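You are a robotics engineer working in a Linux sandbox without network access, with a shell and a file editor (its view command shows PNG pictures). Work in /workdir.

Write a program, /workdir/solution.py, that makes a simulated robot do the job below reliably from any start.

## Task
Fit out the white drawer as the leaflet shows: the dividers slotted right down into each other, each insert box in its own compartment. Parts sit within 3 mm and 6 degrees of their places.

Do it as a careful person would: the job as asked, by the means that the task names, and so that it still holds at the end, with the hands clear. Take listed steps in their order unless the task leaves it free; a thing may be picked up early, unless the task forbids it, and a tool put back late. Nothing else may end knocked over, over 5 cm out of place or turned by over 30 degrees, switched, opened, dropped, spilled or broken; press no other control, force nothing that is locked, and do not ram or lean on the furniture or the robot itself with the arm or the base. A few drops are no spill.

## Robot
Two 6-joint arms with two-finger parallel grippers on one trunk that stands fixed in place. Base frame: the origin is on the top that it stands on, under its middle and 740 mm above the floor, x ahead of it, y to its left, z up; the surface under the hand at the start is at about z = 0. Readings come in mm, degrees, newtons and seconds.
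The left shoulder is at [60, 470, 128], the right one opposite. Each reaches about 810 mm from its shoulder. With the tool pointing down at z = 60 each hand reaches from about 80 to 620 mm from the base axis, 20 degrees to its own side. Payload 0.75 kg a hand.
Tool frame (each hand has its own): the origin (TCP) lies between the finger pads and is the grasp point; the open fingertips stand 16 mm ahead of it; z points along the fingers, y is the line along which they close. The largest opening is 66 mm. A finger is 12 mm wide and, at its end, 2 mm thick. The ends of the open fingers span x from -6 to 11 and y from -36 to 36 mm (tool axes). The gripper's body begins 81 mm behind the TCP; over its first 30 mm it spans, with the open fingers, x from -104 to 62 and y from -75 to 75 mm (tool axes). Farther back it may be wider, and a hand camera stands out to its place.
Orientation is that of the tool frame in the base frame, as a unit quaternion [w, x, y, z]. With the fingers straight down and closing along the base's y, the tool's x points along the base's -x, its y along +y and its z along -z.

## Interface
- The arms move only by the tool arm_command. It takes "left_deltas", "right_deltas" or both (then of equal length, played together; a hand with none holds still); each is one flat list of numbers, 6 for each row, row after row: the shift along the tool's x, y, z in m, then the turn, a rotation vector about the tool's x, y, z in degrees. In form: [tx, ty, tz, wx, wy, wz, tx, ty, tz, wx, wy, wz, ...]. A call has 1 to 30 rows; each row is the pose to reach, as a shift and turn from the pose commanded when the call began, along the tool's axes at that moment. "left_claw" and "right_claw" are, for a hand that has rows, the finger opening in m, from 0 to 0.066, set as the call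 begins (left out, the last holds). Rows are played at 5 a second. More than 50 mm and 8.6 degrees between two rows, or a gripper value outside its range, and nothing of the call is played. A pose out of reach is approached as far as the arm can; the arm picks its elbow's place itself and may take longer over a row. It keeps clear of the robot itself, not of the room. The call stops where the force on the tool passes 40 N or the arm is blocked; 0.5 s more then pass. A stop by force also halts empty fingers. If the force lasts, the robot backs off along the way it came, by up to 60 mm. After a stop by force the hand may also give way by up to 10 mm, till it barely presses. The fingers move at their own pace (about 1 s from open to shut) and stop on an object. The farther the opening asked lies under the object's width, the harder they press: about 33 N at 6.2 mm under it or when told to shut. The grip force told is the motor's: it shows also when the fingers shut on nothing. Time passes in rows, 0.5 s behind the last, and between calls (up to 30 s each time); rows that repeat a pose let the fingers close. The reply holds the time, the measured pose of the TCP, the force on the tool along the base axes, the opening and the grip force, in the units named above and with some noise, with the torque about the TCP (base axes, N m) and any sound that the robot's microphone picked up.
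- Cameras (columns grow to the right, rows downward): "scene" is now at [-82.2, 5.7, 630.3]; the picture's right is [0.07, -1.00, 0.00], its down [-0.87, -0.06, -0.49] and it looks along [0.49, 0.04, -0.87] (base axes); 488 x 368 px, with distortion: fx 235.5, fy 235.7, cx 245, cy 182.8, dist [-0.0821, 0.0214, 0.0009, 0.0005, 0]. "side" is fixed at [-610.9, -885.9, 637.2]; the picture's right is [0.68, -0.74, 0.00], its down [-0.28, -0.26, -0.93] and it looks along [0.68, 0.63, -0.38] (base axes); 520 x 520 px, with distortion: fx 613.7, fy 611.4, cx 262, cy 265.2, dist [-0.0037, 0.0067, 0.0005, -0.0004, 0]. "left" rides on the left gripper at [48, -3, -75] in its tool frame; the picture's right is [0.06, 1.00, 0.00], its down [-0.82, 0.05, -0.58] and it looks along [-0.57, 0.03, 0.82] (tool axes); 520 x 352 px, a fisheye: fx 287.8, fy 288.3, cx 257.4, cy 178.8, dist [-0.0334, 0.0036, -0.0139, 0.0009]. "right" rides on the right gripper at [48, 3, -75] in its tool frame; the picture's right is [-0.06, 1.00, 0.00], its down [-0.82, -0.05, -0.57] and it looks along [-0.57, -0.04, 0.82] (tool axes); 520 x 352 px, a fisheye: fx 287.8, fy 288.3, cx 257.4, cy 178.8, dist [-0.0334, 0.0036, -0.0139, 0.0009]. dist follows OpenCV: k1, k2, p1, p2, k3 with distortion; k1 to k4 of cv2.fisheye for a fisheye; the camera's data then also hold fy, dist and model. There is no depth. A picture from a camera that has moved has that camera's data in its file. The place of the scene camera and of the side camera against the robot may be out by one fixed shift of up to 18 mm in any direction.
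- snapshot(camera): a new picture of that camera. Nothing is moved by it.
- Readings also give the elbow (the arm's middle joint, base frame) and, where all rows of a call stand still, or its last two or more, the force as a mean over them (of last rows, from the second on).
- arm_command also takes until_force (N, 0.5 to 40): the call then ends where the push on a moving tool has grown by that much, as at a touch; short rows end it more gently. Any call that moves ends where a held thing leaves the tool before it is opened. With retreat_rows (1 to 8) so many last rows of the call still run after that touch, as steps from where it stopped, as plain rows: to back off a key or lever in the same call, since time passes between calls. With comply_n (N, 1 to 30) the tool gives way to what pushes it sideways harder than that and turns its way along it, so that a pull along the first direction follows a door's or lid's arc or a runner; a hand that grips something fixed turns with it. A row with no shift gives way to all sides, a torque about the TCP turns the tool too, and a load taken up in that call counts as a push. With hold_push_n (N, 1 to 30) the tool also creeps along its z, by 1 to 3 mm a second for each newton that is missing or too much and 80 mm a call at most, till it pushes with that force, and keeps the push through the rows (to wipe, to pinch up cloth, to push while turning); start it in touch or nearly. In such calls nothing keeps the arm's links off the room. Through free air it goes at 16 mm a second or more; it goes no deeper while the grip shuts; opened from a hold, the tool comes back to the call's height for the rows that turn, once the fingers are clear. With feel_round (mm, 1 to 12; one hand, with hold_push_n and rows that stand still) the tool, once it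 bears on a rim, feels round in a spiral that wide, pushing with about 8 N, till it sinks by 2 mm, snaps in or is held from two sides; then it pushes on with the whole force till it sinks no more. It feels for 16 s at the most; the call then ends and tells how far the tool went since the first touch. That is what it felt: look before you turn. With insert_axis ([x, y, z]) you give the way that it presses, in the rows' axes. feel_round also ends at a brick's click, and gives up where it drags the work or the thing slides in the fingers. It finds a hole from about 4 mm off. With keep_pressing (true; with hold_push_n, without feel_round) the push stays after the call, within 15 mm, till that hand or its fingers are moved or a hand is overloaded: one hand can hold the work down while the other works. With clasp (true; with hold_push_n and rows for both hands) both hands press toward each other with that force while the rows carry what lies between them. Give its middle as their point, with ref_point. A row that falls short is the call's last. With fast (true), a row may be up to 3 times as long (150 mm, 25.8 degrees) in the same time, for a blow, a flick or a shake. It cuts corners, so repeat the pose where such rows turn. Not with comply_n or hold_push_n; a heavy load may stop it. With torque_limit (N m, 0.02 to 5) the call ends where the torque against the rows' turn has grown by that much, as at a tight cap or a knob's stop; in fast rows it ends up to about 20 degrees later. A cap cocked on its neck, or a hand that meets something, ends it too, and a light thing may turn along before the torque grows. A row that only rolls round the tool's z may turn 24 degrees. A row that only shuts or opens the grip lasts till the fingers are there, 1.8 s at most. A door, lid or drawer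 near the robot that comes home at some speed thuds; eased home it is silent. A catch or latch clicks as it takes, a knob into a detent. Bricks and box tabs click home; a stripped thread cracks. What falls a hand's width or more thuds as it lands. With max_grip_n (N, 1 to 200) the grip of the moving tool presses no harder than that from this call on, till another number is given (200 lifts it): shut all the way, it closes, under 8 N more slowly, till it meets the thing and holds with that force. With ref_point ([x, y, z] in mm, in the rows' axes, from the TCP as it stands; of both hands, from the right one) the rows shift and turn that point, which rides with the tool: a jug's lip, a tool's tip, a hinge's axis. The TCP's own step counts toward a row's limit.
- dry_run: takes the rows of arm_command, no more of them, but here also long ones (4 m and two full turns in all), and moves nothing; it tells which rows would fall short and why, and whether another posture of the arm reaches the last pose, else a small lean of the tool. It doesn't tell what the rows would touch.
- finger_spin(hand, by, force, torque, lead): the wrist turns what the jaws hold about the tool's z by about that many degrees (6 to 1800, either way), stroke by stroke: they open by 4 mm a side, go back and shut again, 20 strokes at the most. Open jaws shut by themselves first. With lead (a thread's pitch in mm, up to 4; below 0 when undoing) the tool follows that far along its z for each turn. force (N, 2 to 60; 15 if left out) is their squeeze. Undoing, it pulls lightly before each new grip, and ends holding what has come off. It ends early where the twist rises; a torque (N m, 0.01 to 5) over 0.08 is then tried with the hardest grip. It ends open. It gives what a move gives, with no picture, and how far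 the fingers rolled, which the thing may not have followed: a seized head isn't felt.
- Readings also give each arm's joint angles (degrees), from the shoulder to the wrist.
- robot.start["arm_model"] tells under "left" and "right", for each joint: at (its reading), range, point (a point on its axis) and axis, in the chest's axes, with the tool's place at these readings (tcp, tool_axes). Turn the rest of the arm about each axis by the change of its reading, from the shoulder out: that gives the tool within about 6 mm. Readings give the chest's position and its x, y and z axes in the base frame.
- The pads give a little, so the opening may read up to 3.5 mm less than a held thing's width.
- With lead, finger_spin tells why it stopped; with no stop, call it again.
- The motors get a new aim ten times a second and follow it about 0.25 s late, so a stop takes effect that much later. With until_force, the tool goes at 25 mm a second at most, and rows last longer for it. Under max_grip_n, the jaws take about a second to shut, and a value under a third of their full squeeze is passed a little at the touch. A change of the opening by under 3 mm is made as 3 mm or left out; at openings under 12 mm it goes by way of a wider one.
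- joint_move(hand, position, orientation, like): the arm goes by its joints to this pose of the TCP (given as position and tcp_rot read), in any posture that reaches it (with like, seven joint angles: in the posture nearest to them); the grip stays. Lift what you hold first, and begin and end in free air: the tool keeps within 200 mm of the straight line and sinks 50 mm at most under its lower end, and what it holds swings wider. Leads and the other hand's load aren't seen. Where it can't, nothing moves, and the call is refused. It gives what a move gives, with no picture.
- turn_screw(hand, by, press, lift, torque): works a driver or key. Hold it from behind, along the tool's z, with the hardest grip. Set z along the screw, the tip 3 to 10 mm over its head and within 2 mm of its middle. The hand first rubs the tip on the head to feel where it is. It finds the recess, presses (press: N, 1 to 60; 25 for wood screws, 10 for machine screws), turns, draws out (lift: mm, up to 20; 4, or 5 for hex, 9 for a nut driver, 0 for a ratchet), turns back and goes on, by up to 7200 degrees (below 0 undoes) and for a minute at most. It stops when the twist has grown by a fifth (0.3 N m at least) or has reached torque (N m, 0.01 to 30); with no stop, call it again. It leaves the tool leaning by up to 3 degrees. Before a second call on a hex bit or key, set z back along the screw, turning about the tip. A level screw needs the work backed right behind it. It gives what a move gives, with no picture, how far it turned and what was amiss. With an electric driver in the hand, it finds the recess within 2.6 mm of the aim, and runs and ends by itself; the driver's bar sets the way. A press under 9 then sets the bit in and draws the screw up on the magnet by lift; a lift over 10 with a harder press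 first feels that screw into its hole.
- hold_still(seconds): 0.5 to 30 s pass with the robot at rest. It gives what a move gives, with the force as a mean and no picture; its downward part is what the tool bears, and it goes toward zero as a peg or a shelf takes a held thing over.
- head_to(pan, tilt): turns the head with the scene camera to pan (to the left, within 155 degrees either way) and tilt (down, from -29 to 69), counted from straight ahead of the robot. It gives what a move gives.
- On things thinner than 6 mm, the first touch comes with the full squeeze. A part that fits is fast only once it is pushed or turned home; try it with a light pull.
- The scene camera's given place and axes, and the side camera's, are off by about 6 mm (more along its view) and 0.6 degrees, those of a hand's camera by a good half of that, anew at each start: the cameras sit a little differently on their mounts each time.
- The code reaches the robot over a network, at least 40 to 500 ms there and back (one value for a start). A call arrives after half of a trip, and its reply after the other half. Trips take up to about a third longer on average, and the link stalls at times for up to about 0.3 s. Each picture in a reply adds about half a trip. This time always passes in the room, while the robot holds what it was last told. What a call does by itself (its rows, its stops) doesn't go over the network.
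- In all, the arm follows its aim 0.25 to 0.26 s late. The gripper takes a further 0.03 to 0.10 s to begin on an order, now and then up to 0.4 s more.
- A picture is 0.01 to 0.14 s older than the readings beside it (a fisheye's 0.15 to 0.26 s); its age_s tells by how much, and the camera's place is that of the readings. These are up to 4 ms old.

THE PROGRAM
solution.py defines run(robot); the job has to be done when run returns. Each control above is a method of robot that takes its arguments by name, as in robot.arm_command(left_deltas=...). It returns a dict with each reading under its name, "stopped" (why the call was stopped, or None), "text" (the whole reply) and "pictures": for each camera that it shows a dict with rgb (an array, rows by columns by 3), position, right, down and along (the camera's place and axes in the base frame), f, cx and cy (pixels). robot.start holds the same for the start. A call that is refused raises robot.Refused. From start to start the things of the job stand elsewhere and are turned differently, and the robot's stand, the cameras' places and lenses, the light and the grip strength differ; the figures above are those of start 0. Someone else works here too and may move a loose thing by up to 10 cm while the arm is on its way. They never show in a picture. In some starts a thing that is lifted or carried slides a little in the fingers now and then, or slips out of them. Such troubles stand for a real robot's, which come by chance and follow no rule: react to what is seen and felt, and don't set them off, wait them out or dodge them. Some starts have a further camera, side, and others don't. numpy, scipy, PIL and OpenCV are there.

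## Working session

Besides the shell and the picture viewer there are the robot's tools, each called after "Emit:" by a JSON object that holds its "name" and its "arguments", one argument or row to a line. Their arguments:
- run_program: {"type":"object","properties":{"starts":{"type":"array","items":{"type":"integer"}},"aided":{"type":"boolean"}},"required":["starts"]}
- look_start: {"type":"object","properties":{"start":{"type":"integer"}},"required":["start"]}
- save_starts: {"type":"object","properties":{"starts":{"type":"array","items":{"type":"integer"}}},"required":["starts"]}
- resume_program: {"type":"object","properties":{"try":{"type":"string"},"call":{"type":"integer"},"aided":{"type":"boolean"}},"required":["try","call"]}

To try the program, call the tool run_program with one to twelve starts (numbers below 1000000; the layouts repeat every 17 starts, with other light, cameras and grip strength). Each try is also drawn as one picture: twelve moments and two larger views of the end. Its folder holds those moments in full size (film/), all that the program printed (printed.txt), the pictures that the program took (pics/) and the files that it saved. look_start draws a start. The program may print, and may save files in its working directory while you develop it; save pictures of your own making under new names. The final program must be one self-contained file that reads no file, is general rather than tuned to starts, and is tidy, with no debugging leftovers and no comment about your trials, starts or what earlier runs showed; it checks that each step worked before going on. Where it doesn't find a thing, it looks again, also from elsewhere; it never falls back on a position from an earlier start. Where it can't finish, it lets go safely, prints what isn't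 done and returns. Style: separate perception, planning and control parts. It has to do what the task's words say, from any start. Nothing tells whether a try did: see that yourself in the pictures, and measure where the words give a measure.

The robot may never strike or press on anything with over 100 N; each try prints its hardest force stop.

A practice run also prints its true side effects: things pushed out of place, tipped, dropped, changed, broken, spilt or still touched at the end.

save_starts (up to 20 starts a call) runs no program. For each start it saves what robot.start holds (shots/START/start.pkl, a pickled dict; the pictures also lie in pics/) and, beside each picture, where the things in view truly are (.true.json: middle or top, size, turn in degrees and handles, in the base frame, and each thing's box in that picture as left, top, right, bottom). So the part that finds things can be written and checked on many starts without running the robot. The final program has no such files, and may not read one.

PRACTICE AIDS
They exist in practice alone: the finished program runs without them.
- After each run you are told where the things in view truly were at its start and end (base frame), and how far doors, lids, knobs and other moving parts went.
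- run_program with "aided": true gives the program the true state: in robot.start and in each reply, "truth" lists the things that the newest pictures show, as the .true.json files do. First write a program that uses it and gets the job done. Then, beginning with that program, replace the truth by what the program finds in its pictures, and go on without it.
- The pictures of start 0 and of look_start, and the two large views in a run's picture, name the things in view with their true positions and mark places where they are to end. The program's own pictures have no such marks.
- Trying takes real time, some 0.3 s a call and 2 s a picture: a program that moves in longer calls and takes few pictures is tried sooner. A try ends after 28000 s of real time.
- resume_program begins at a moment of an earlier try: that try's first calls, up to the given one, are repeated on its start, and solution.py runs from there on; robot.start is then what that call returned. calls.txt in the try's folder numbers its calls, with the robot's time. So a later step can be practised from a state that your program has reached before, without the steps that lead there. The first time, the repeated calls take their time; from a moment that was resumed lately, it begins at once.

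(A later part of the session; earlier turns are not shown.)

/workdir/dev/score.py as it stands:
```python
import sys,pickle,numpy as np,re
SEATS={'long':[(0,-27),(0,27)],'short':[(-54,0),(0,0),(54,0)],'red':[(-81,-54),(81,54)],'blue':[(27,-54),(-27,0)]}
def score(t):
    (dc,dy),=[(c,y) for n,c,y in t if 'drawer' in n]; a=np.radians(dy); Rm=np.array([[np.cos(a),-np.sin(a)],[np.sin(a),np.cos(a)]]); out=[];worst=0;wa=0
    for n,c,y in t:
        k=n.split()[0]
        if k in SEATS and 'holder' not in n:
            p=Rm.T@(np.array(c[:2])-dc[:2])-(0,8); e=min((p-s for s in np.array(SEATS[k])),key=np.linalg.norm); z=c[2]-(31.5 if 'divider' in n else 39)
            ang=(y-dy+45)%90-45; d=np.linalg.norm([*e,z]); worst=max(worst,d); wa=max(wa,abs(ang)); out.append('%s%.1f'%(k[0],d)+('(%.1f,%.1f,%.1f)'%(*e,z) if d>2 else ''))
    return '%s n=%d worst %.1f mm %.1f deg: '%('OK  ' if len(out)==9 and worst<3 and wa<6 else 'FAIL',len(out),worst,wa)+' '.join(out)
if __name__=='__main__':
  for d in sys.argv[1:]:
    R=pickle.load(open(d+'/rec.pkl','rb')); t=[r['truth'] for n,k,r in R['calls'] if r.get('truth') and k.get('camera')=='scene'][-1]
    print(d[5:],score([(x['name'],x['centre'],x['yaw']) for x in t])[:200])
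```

Emit:
{"name": "run_program", "arguments": {
  "starts": [250,251,252,253,254,255,256,257,258,259,260,261],
  "aided": true
}}

```text
start 250: the program ran to its end; ended at 766 s after 494 calls; force stops 0; side effects: none; picture: runs/025_start250/film.png
truly, at the start (base frame, mm): white drawer middle [292.0, 22.0, 31.0], turned 93.0 degrees; long divider middle [225.0, 291.0, 29.0], turned -69.0 degrees; long divider middle [281.0, 312.0, 29.0], turned -69.0 degrees; short divider middle [181.0, -282.0, 29.0], turned -102.0 degrees; short divider middle [230.0, -292.0, 29.0], turned -102.0 degrees; short divider middle [279.0, -302.0, 29.0], turned -102.0 degrees; red insert box middle [393.0, 329.0, 30.0], turned 108.0 degrees; red insert box middle [355.0, -223.0, 30.0], turned 26.0 degrees; blue insert box middle [488.0, -337.0, 30.0], turned -87.0 degrees; blue insert box middle [407.0, 200.0, 30.0], turned -64.0 degrees; leaflet middle [556.0, -8.0, 133.0], turned -91.0 degrees; short slotted holder middle [253.0, 302.0, 11.0], turned -69.0 degrees; wide slotted holder middle [230.0, -292.0, 11.0], turned -102.0 degrees
truly, at the end (base frame, mm): white drawer middle [292.0, 21.0, 31.0], turned 93.0 degrees; long divider middle [257.0, 19.0, 32.0], turned -87.0 degrees; long divider middle [311.0, 22.0, 32.0], turned -87.0 degrees; short divider middle [281.0, 75.0, 32.0], turned -177.0 degrees; short divider middle [284.0, 21.0, 32.0], turned -177.0 degrees; short divider middle [287.0, -34.0, 32.0], turned -177.0 degrees; red insert box middle [225.0, 99.0, 39.0], turned 3.0 degrees; red insert box middle [342.0, -58.0, 39.0], turned 1.0 degrees; blue insert box middle [286.0, -8.0, 39.0], turned 2.0 degrees; blue insert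 box middle [338.0, 49.0, 39.0], turned 3.0 degrees; short slotted holder middle [253.0, 302.0, 11.0], turned -69.0 degrees; wide slotted holder middle [229.0, -292.0, 11.0], turned -102.0 degrees
The drawer is fitted out.

start 251: the program ran to its end; ended at 1659 s after 871 calls; force stops 0; side effects: none; picture: runs/025_start251/film.png
truly, at the start (base frame, mm): white drawer middle [292.0, -50.0, 31.0], turned -90.0 degrees; long divider middle [178.0, 249.0, 29.0], turned -91.0 degrees; long divider middle [238.0, 248.0, 29.0], turned -91.0 degrees; short divider middle [138.0, -255.0, 29.0], turned -108.0 degrees; short divider middle [186.0, -271.0, 29.0], turned -108.0 degrees; short divider middle [234.0, -286.0, 29.0], turned -108.0 degrees; red insert box middle [322.0, 292.0, 30.0], turned 21.0 degrees; red insert box middle [439.0, -137.0, 30.0], turned -113.0 degrees; blue insert box middle [446.0, -392.0, 30.0], turned -88.0 degrees; blue insert box middle [399.0, 167.0, 30.0], turned -64.0 degrees; wide slotted holder middle [186.0, -271.0, 11.0], turned -108.0 degrees; short slotted holder middle [208.0, 248.0, 11.0], turned -91.0 degrees; leaflet middle [604.0, -91.0, 133.0], turned -89.0 degrees
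truly, at the end (base frame, mm): 
Trouble: stopped in row 5 (left hand): the held thing left the tool; the commanded pose is now the measured one
Trouble: stopped in row 11 (right hand): the held thing left the tool; the commanded pose is now the measured one
Trouble: the blue insert box does not go in
Trouble: the blue insert box is not seen where it should be
Trouble: an earlier step has come undone
Trouble: the blue insert box is not seen where it should be
Trouble: the blue insert box is not seen where it should be
Trouble: a blue insert box is not found
Trouble: stopped in row 7 (right hand): the held thing left the tool; the commanded pose is now the measured one
Trouble: the blue insert box is not seen where it should be
Trouble: the blue insert box is not seen where it should be
Not done: 1 x blue insert box

start 252: the program ran to its end; ended at 898 s after 504 calls; force stops 0; side effects: none; picture: runs/025_start252/film.png
truly, at the start (base frame, mm): white drawer middle [260.0, -48.0, 31.0], turned -88.0 degrees; long divider middle [160.0, 263.0, 29.0], turned -115.0 degrees; long divider middle [214.0, 237.0, 29.0], turned -115.0 degrees; short divider middle [184.0, -284.0, 29.0], turned -83.0 degrees; short divider middle [234.0, -278.0, 29.0], turned -83.0 degrees; short divider middle [283.0, -272.0, 29.0], turned -83.0 degrees; red insert box middle [310.0, 227.0, 30.0], turned 1.0 degrees; red insert box middle [373.0, -237.0, 30.0], turned 114.0 degrees; blue insert box middle [449.0, -342.0, 30.0], turned 160.0 degrees; blue insert box middle [366.0, 153.0, 30.0], turned 66.0 degrees; wide slotted holder middle [234.0, -278.0, 11.0], turned -83.0 degrees; leaflet middle [533.0, -71.0, 133.0], turned -94.0 degrees;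 short slotted holder middle [187.0, 250.0, 11.0], turned -115.0 degrees
truly, at the end (base frame, mm): white drawer middle [260.0, -47.0, 31.0], turned -88.0 degrees; long divider middle [295.0, -46.0, 32.0], turned -88.0 degrees; long divider middle [242.0, -47.0, 32.0], turned -88.0 degrees; short divider middle [270.0, -101.0, 32.0], turned -178.0 degrees; short divider middle [267.0, 7.0, 32.0], turned -178.0 degrees; short divider middle [269.0, -47.0, 32.0], turned -178.0 degrees; red insert box middle [210.0, 32.0, 39.0], turned 92.0 degrees; red insert box middle [325.0, -127.0, 39.0], turned -178.0 degrees; blue insert box middle [268.0, -20.0, 39.0], turned -86.0 degrees; blue insert box middle [216.0, -76.0, 39.0], turned 2.0 degrees; wide slotted holder middle [232.0, -279.0, 11.0], turned -84.0 degrees; short slotted holder middle [184.0, 252.0, 11.0], turned -116.0 degrees
Trouble: stopped in row 7 (left hand): the held thing left the tool; the commanded pose is now the measured one
The drawer is fitted out.

start 253: the program ran to its end; ended at 753 s after 497 calls; force stops 0; side effects: none; picture: runs/025_start253/film.png
truly, at the start (base frame, mm): white drawer middle [330.0, -37.0, 31.0], turned 88.0 degrees; long divider middle [201.0, 257.0, 29.0], turned -72.0 degrees; long divider middle [258.0, 276.0, 29.0], turned -72.0 degrees; short divider middle [89.0, -269.0, 29.0], turned -96.0 degrees; short divider middle [138.0, -274.0, 29.0], turned -96.0 degrees; short divider middle [188.0, -279.0, 29.0], turned -96.0 degrees; red insert box middle [481.0, 274.0, 30.0], turned -86.0 degrees; red insert box middle [350.0, -227.0, 30.0], turned -86.0 degrees; blue insert box middle [430.0, -266.0, 30.0], turned 82.0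 degrees; blue insert box middle [344.0, 138.0, 30.0], turned -76.0 degrees; leaflet middle [549.0, 0.0, 133.0], turned -90.0 degrees; short slotted holder middle [229.0, 267.0, 11.0], turned -72.0 degrees; wide slotted holder middle [138.0, -274.0, 11.0], turned -96.0 degrees
truly, at the end (base frame, mm): white drawer middle [330.0, -37.0, 31.0], turned 88.0 degrees; long divider middle [350.0, -38.0, 32.0], turned -92.0 degrees; long divider middle [296.0, -36.0, 32.0], turned -92.0 degrees; short divider middle [325.0, 17.0, 32.0], turned 179.0 degrees; short divider middle [323.0, -37.0, 32.0], turned 178.0 degrees; short divider middle [321.0, -91.0, 32.0], turned 178.0 degrees; red insert box middle [272.0, 47.0, 39.0], turned -92.0 degrees; red insert box middle [374.0, -121.0, 39.0], turned -91.0 degrees; blue insert box middle [322.0, -66.0, 39.0], turned 178.0 degrees; blue insert box middle [377.0, -12.0, 39.0], turned -3.0 degrees; short slotted holder middle [231.0, 267.0, 11.0], turned -72.0 degrees; wide slotted holder middle [140.0, -274.0, 11.0], turned -96.0 degrees
The drawer is fitted out.

start 254: the program ran to its end; ended at 852 s after 519 calls; force stops 0; side effects: none; picture: runs/025_start254/film.png
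truly, at the start (base frame, mm): white drawer middle [257.0, 4.0, 31.0], turned 4.0 degrees; long divider middle [187.0, 225.0, 29.0], turned -56.0 degrees; long divider middle [237.0, 259.0, 29.0], turned -56.0 degrees; short divider middle [151.0, -232.0, 29.0], turned -108.0 degrees; short divider middle [198.0, -247.0, 29.0], turned -108.0 degrees; short divider middle [246.0, -262.0, 29.0], turned -108.0 degrees; red insert box middle [352.0, 271.0, 30.0], turned 164.0 degrees; red insert box middle [337.0, -277.0, 30.0], turned 29.0 degrees; blue insert box middle [385.0, -361.0, 30.0], turned 89.0 degrees; blue insert box middle [376.0, 181.0, 30.0], turned 131.0 degrees; wide slotted holder middle [198.0, -247.0, 11.0], turned -108.0 degrees; leaflet middle [551.0, -69.0, 133.0], turned -89.0 degrees; short slotted holder middle [212.0, 242.0, 11.0], turned -56.0 degrees
truly, at the end (base frame, mm): white drawer middle [257.0, 3.0, 31.0], turned 4.0 degrees; long divider middle [256.0, 38.0, 32.0], turned 4.0 degrees; long divider middle [259.0, -16.0, 32.0], turned 4.0 degrees; short divider middle [311.0, 14.0, 32.0], turned -86.0 degrees; short divider middle [257.0, 11.0, 32.0], turned -86.0 degrees; short divider middle [203.0, 7.0, 32.0], turned -86.0 degrees; red insert box middle [335.0, 70.0, 39.0], turned 95.0 degrees; red insert box middle [179.0, -48.0, 39.0], turned 94.0 degrees; blue insert box middle [288.0, -41.0, 39.0], turned -176.0 degrees; blue insert box middle [230.0, 8.0, 39.0], turned 93.0 degrees; short slotted holder middle [213.0, 242.0, 11.0], turned -56.0 degrees; wide slotted holder middle [197.0, -247.0, 11.0], turned -108.0 degrees
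The drawer is fitted out.

start 255: the program ran to its end; ended at 992 s after 490 calls; force stops 0; side effects: none; picture: runs/025_start255/film.png
truly, at the start (base frame, mm): white drawer middle [232.0, 21.0, 31.0], turned -96.0 degrees; long divider middle [242.0, 324.0, 29.0], turned -66.0 degrees; long divider middle [296.0, 348.0, 29.0], turned -66.0 degrees; short divider middle [154.0, -259.0, 29.0], turned -75.0 degrees; short divider middle [202.0, -246.0, 29.0], turned -75.0 degrees; short divider middle [251.0, -233.0, 29.0], turned -75.0 degrees; red insert box middle [451.0, 290.0, 30.0], turned 143.0 degrees; red insert box middle [340.0, -191.0, 30.0], turned -115.0 degrees; blue insert box middle [516.0, -387.0, 30.0], turned 123.0 degrees; blue insert box middle [394.0, 210.0, 30.0], turned 0.0 degrees; wide slotted holder middle [202.0, -246.0, 11.0], turned -75.0 degrees; short slotted holder middle [269.0, 336.0, 11.0], turned -66.0 degrees; leaflet middle [549.0, 0.0, 133.0], turned -90.0 degrees
truly, at the end (base frame, mm): white drawer middle [232.0, 21.0, 31.0], turned -96.0 degrees; long divider middle [214.0, 23.0, 32.0], turned -96.0 degrees; long divider middle [267.0, 18.0, 32.0], turned -96.0 degrees; short divider middle [245.0, 75.0, 32.0], turned 175.0 degrees; short divider middle [235.0, -33.0, 32.0], turned 175.0 degrees; short divider middle [241.0, 21.0, 32.0], turned 174.0 degrees; red insert box middle [194.0, 106.0, 39.0], turned 174.0 degrees; red insert box middle [287.0, -65.0, 39.0], turned -95.0 degrees; blue insert box middle [185.0, -3.0, 39.0], turned 84.0 degrees; blue insert box middle [243.0, 46.0, 39.0], turned -95.0 degrees; short slotted holder middle [269.0, 336.0, 11.0], turned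 -66.0 degrees; wide slotted holder middle [202.0, -246.0, 11.0], turned -75.0 degrees
The drawer is fitted out.

start 256: the program ran to its end; ended at 1266 s after 671 calls; force stops 0; side effects: none; picture: runs/025_start256/film.png
truly, at the start (base frame, mm): white drawer middle [291.0, -99.0, 31.0], turned -95.0 degrees; long divider middle [201.0, 162.0, 29.0], turned -58.0 degrees; long divider middle [252.0, 194.0, 29.0], turned -58.0 degrees; short divider middle [177.0, -350.0, 29.0], turned -84.0 degrees; short divider middle [227.0, -345.0, 29.0], turned -84.0 degrees; short divider middle [276.0, -339.0, 29.0], turned -84.0 degrees; red insert box middle [403.0, 313.0, 30.0], turned 133.0 degrees; red insert box middle [377.0, -285.0, 30.0], turned 49.0 degrees; blue insert box middle [488.0, -373.0, 30.0], turned 137.0 degrees; blue insert box middle [409.0, 98.0, 30.0], turned -176.0 degrees; short slotted holder middle [227.0, 178.0, 11.0], turned -58.0 degrees; leaflet middle [598.0, -94.0, 133.0], turned -91.0 degrees; wide slotted holder middle [227.0, -345.0, 11.0], turned -84.0 degrees
truly, at the end (base frame, mm): white drawer middle [291.0, -98.0, 31.0], turned -96.0 degrees; long divider middle [273.0, -97.0, 32.0], turned -96.0 degrees; long divider middle [326.0, -102.0, 32.0], turned -96.0 degrees; short divider middle [294.0, -153.0, 32.0], turned 175.0 degrees; short divider middle [299.0, -100.0, 32.0], turned 174.0 degrees; short divider middle [305.0, -46.0, 32.0], turned 175.0 degrees; red insert box middle [253.0, -14.0, 39.0], turned 176.0 degrees; red insert box middle [346.0, -185.0, 39.0], turned 86.0 degrees; blue insert box middle [301.0, -73.0, 39.0], turned -95.0 degrees; blue insert box middle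 [243.0, -122.0, 39.0], turned -95.0 degrees; wide slotted holder middle [227.0, -345.0, 11.0], turned -83.0 degrees; short slotted holder middle [227.0, 178.0, 11.0], turned -59.0 degrees
Trouble: stopped in row 8 (right hand): the held thing left the tool; the commanded pose is now the measured one
Trouble: stopped in row 6 (right hand): the held thing left the tool; the commanded pose is now the measured one
Trouble: not every part sits right down
The drawer is fitted out.

start 257: the program ran to its end; ended at 898 s after 530 calls; force stops 0; side effects: none; picture: runs/025_start257/film.png
truly, at the start (base frame, mm): white drawer middle [276.0, 54.0, 31.0], turned -106.0 degrees; long divider middle [243.0, 352.0, 29.0], turned -70.0 degrees; long divider middle [299.0, 372.0, 29.0], turned -70.0 degrees; short divider middle [160.0, -178.0, 29.0], turned -124.0 degrees; short divider middle [201.0, -206.0, 29.0], turned -124.0 degrees; short divider middle [242.0, -234.0, 29.0], turned -124.0 degrees; red insert box middle [461.0, 346.0, 30.0], turned -173.0 degrees; red insert box middle [455.0, -126.0, 30.0], turned 75.0 degrees; blue insert box middle [340.0, -206.0, 30.0], turned -160.0 degrees; blue insert box middle [427.0, 252.0, 30.0], turned 157.0 degrees; wide slotted holder middle [201.0, -206.0, 11.0], turned -124.0 degrees; short slotted holder middle [271.0, 362.0, 11.0], turned -70.0 degrees; leaflet middle [605.0, 34.0, 133.0], turned -90.0 degrees
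truly, at the end (base frame, mm): white drawer middle [276.0, 54.0, 31.0], turned -106.0 degrees; long divider middle [310.0, 45.0, 32.0], turned -106.0 degrees; long divider middle [258.0, 59.0, 32.0], turned -106.0 degrees; short divider middle [299.0, 103.0, 32.0], turned 164.0 degrees; short divider middle [269.0, 0.0, 32.0], turned 165.0 degrees; short divider middle [284.0, 52.0, 32.0], turned 164.0 degrees; red insert box middle [254.0, 145.0, 39.0], turned 166.0 degrees; red insert box middle [315.0, -41.0, 39.0], turned 74.0 degrees; blue insert box middle [225.0, 41.0, 39.0], turned 165.0 degrees; blue insert box middle [292.0, 78.0, 39.0], turned 164.0 degrees; short slotted holder middle [270.0, 362.0, 11.0], turned -71.0 degrees; wide slotted holder middle [201.0, -206.0, 11.0], turned -125.0 degrees
Trouble: the red insert box is not seen where it should be
The drawer is fitted out.

start 258: the program ran to its end; ended at 929 s after 519 calls; force stops 0; side effects: none; picture: runs/025_start258/film.png
truly, at the start (base frame, mm): white drawer middle [289.0, 36.0, 31.0], turned -99.0 degrees; long divider middle [199.0, 381.0, 29.0], turned -87.0 degrees; long divider middle [259.0, 384.0, 29.0], turned -87.0 degrees; short divider middle [158.0, -216.0, 29.0], turned -94.0 degrees; short divider middle [208.0, -220.0, 29.0], turned -94.0 degrees; short divider middle [258.0, -224.0, 29.0], turned -94.0 degrees; red insert box middle [362.0, 256.0, 30.0], turned -55.0 degrees; red insert box middle [352.0, -171.0, 30.0], turned -76.0 degrees; blue insert box middle [479.0, -281.0, 30.0], turned -38.0 degrees; blue insert box middle [532.0, 310.0, 30.0], turned -9.0 degrees; wide slotted holder middle [208.0, -220.0, 11.0], turned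 -94.0 degrees; leaflet middle [533.0, 11.0, 133.0], turned -89.0 degrees; short slotted holder middle [229.0, 382.0, 11.0], turned -87.0 degrees
truly, at the end (base frame, mm): white drawer middle [289.0, 36.0, 31.0], turned -99.0 degrees; long divider middle [270.0, 38.0, 32.0], turned -99.0 degrees; long divider middle [324.0, 29.0, 32.0], turned -99.0 degrees; short divider middle [306.0, 87.0, 32.0], turned 170.0 degrees; short divider middle [297.0, 34.0, 32.0], turned 170.0 degrees; short divider middle [289.0, -19.0, 32.0], turned 171.0 degrees; red insert box middle [256.0, 122.0, 39.0], turned -9.0 degrees; red insert box middle [339.0, -55.0, 39.0], turned -9.0 degrees; blue insert box middle [241.0, 17.0, 39.0], turned -9.0 degrees; blue insert box middle [301.0, 61.0, 39.0], turned 171.0 degrees; short slotted holder middle [227.0, 383.0, 11.0], turned -87.0 degrees; wide slotted holder middle [208.0, -220.0, 11.0], turned -95.0 degrees
Trouble: stopped in row 1 (left hand): the held thing left the tool; the commanded pose is now the measured one
The drawer is fitted out.

start 259: the program ran to its end; ended at 1071 s after 582 calls; force stops 0; side effects: none; picture: runs/025_start259/film.png
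truly, at the start (base frame, mm): white drawer middle [300.0, 85.0, 31.0], turned -94.0 degrees; long divider middle [191.0, 382.0, 29.0], turned -109.0 degrees; long divider middle [248.0, 363.0, 29.0], turned -109.0 degrees; short divider middle [232.0, -196.0, 29.0], turned -67.0 degrees; short divider middle [278.0, -176.0, 29.0], turned -67.0 degrees; short divider middle [324.0, -156.0, 29.0], turned -67.0 degrees; red insert box middle [406.0, 361.0, 30.0], turned 44.0 degrees; red insert box middle [437.0, -103.0, 30.0], turned 58.0 degrees; blue insert box middle [431.0, -251.0, 30.0], turned -173.0 degrees; blue insert box middle [399.0, 279.0, 30.0], turned -110.0 degrees; wide slotted holder middle [278.0, -176.0, 11.0], turned -67.0 degrees; short slotted holder middle [219.0, 373.0, 11.0], turned -109.0 degrees; leaflet middle [599.0, 100.0, 133.0], turned -90.0 degrees
truly, at the end (base frame, mm): white drawer middle [300.0, 85.0, 31.0], turned -94.0 degrees; long divider middle [335.0, 84.0, 32.0], turned 86.0 degrees; long divider middle [282.0, 87.0, 32.0], turned -94.0 degrees; short divider middle [305.0, 31.0, 32.0], turned 177.0 degrees; short divider middle [312.0, 139.0, 32.0], turned -4.0 degrees; short divider middle [309.0, 85.0, 32.0], turned -4.0 degrees; red insert box middle [259.0, 169.0, 39.0], turned 86.0 degrees; red insert box middle [356.0, -1.0, 39.0], turned 86.0 degrees; blue insert box middle [311.0, 114.0, 39.0], turned 86.0 degrees; blue insert box middle [253.0, 61.0, 39.0], turned -4.0 degrees; short slotted holder middle [218.0, 373.0, 11.0], turned -109.0 degrees; wide slotted holder middle [279.0, -176.0, 11.0], turned -67.0 degrees
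Trouble: the short divider is not seen where it should be
Trouble: the red insert box is not seen where it should be
Trouble: stopped in row 7 (left hand): the held thing left the tool; the commanded pose is now the measured one
The drawer is fitted out.

start 260: the program ran to its end; ended at 840 s after 523 calls; force stops 0; side effects: none; picture: runs/025_start260/film.png
truly, at the start (base frame, mm): white drawer middle [289.0, 15.0, 31.0], turned -88.0 degrees; long divider middle [212.0, 301.0, 29.0], turned -121.0 degrees; long divider middle [263.0, 269.0, 29.0], turned -121.0 degrees; short divider middle [133.0, -272.0, 29.0], turned -64.0 degrees; short divider middle [178.0, -250.0, 29.0], turned -64.0 degrees; short divider middle [222.0, -228.0, 29.0], turned -64.0 degrees; red insert box middle [375.0, 299.0, 30.0], turned 41.0 degrees; red insert box middle [405.0, -242.0, 30.0], turned -122.0 degrees; blue insert box middle [399.0, -396.0, 30.0], turned -73.0 degrees; blue insert box middle [531.0, 313.0, 30.0], turned -164.0 degrees; short slotted holder middle [237.0, 285.0, 11.0], turned -121.0 degrees; wide slotted holder middle [178.0, -250.0, 11.0], turned -64.0 degrees; leaflet middle [588.0, -7.0, 133.0], turned -92.0 degrees
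truly, at the end (base frame, mm): white drawer middle [289.0, 15.0, 31.0], turned -88.0 degrees; long divider middle [323.0, 16.0, 32.0], turned -88.0 degrees; long divider middle [269.0, 15.0, 32.0], turned -88.0 degrees; short divider middle [294.0, 70.0, 32.0], turned -178.0 degrees; short divider middle [299.0, -38.0, 32.0], turned -178.0 degrees; short divider middle [297.0, 16.0, 32.0], turned -179.0 degrees; red insert box middle [241.0, 94.0, 39.0], turned 92.0 degrees; red insert box middle [354.0, -63.0, 39.0], turned -88.0 degrees; blue insert box middle [244.0, -11.0, 39.0], turned -87.0 degrees; blue insert box middle [296.0, 44.0, 39.0], turned 92.0 degrees; short slotted holder middle [237.0, 285.0, 11.0], turned -121.0 degrees; wide slotted holder middle [177.0, -251.0, 11.0], turned -64.0 degrees
Trouble: the blue insert box is not seen where it should be
The drawer is fitted out.

start 261: the program ran to its end; ended at 1353 s after 701 calls; force stops 0; side effects: none; picture: runs/025_start261/film.png
truly, at the start (base frame, mm): white drawer middle [253.0, -17.0, 31.0], turned -5.0 degrees; long divider middle [201.0, 220.0, 29.0], turned -55.0 degrees; long divider middle [250.0, 255.0, 29.0], turned -55.0 degrees; short divider middle [182.0, -257.0, 29.0], turned -117.0 degrees; short divider middle [227.0, -279.0, 29.0], turned -117.0 degrees; short divider middle [271.0, -302.0, 29.0], turned -117.0 degrees; red insert box middle [364.0, 315.0, 30.0], turned -38.0 degrees; red insert box middle [401.0, -293.0, 30.0], turned 93.0 degrees; blue insert box middle [513.0, -345.0, 30.0], turned -94.0 degrees; blue insert box middle [411.0, 215.0, 30.0], turned 97.0 degrees; short slotted holder middle [225.0, 238.0, 11.0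], turned -55.0 degrees; wide slotted holder middle [227.0, -279.0, 11.0], turned -117.0 degrees; leaflet middle [549.0, -50.0, 133.0], turned -90.0 degrees
truly, at the end (base frame, mm): white drawer middle [253.0, -17.0, 31.0], turned -5.0 degrees; long divider middle [255.0, 17.0, 32.0], turned -5.0 degrees; long divider middle [250.0, -36.0, 32.0], turned -5.0 degrees; short divider middle [306.0, -14.0, 32.0], turned -95.0 degrees; short divider middle [253.0, -9.0, 32.0], turned -96.0 degrees; short divider middle [199.0, -4.0, 32.0], turned -95.0 degrees; red insert box middle [340.0, 37.0, 39.0], turned 175.0 degrees; red insert box middle [167.0, -56.0, 39.0], turned 174.0 degrees; blue insert box middle [276.0, -66.0, 39.0], turned -5.0 degrees; blue insert box middle [226.0, -8.0, 39.0], turned -5.0 degrees; wide slotted holder middle [228.0, -280.0, 11.0], turned -118.0 degrees; short slotted holder middle [225.0, 238.0, 11.0], turned -54.0 degrees
Trouble: not every part sits right down
The drawer is fitted out.
```

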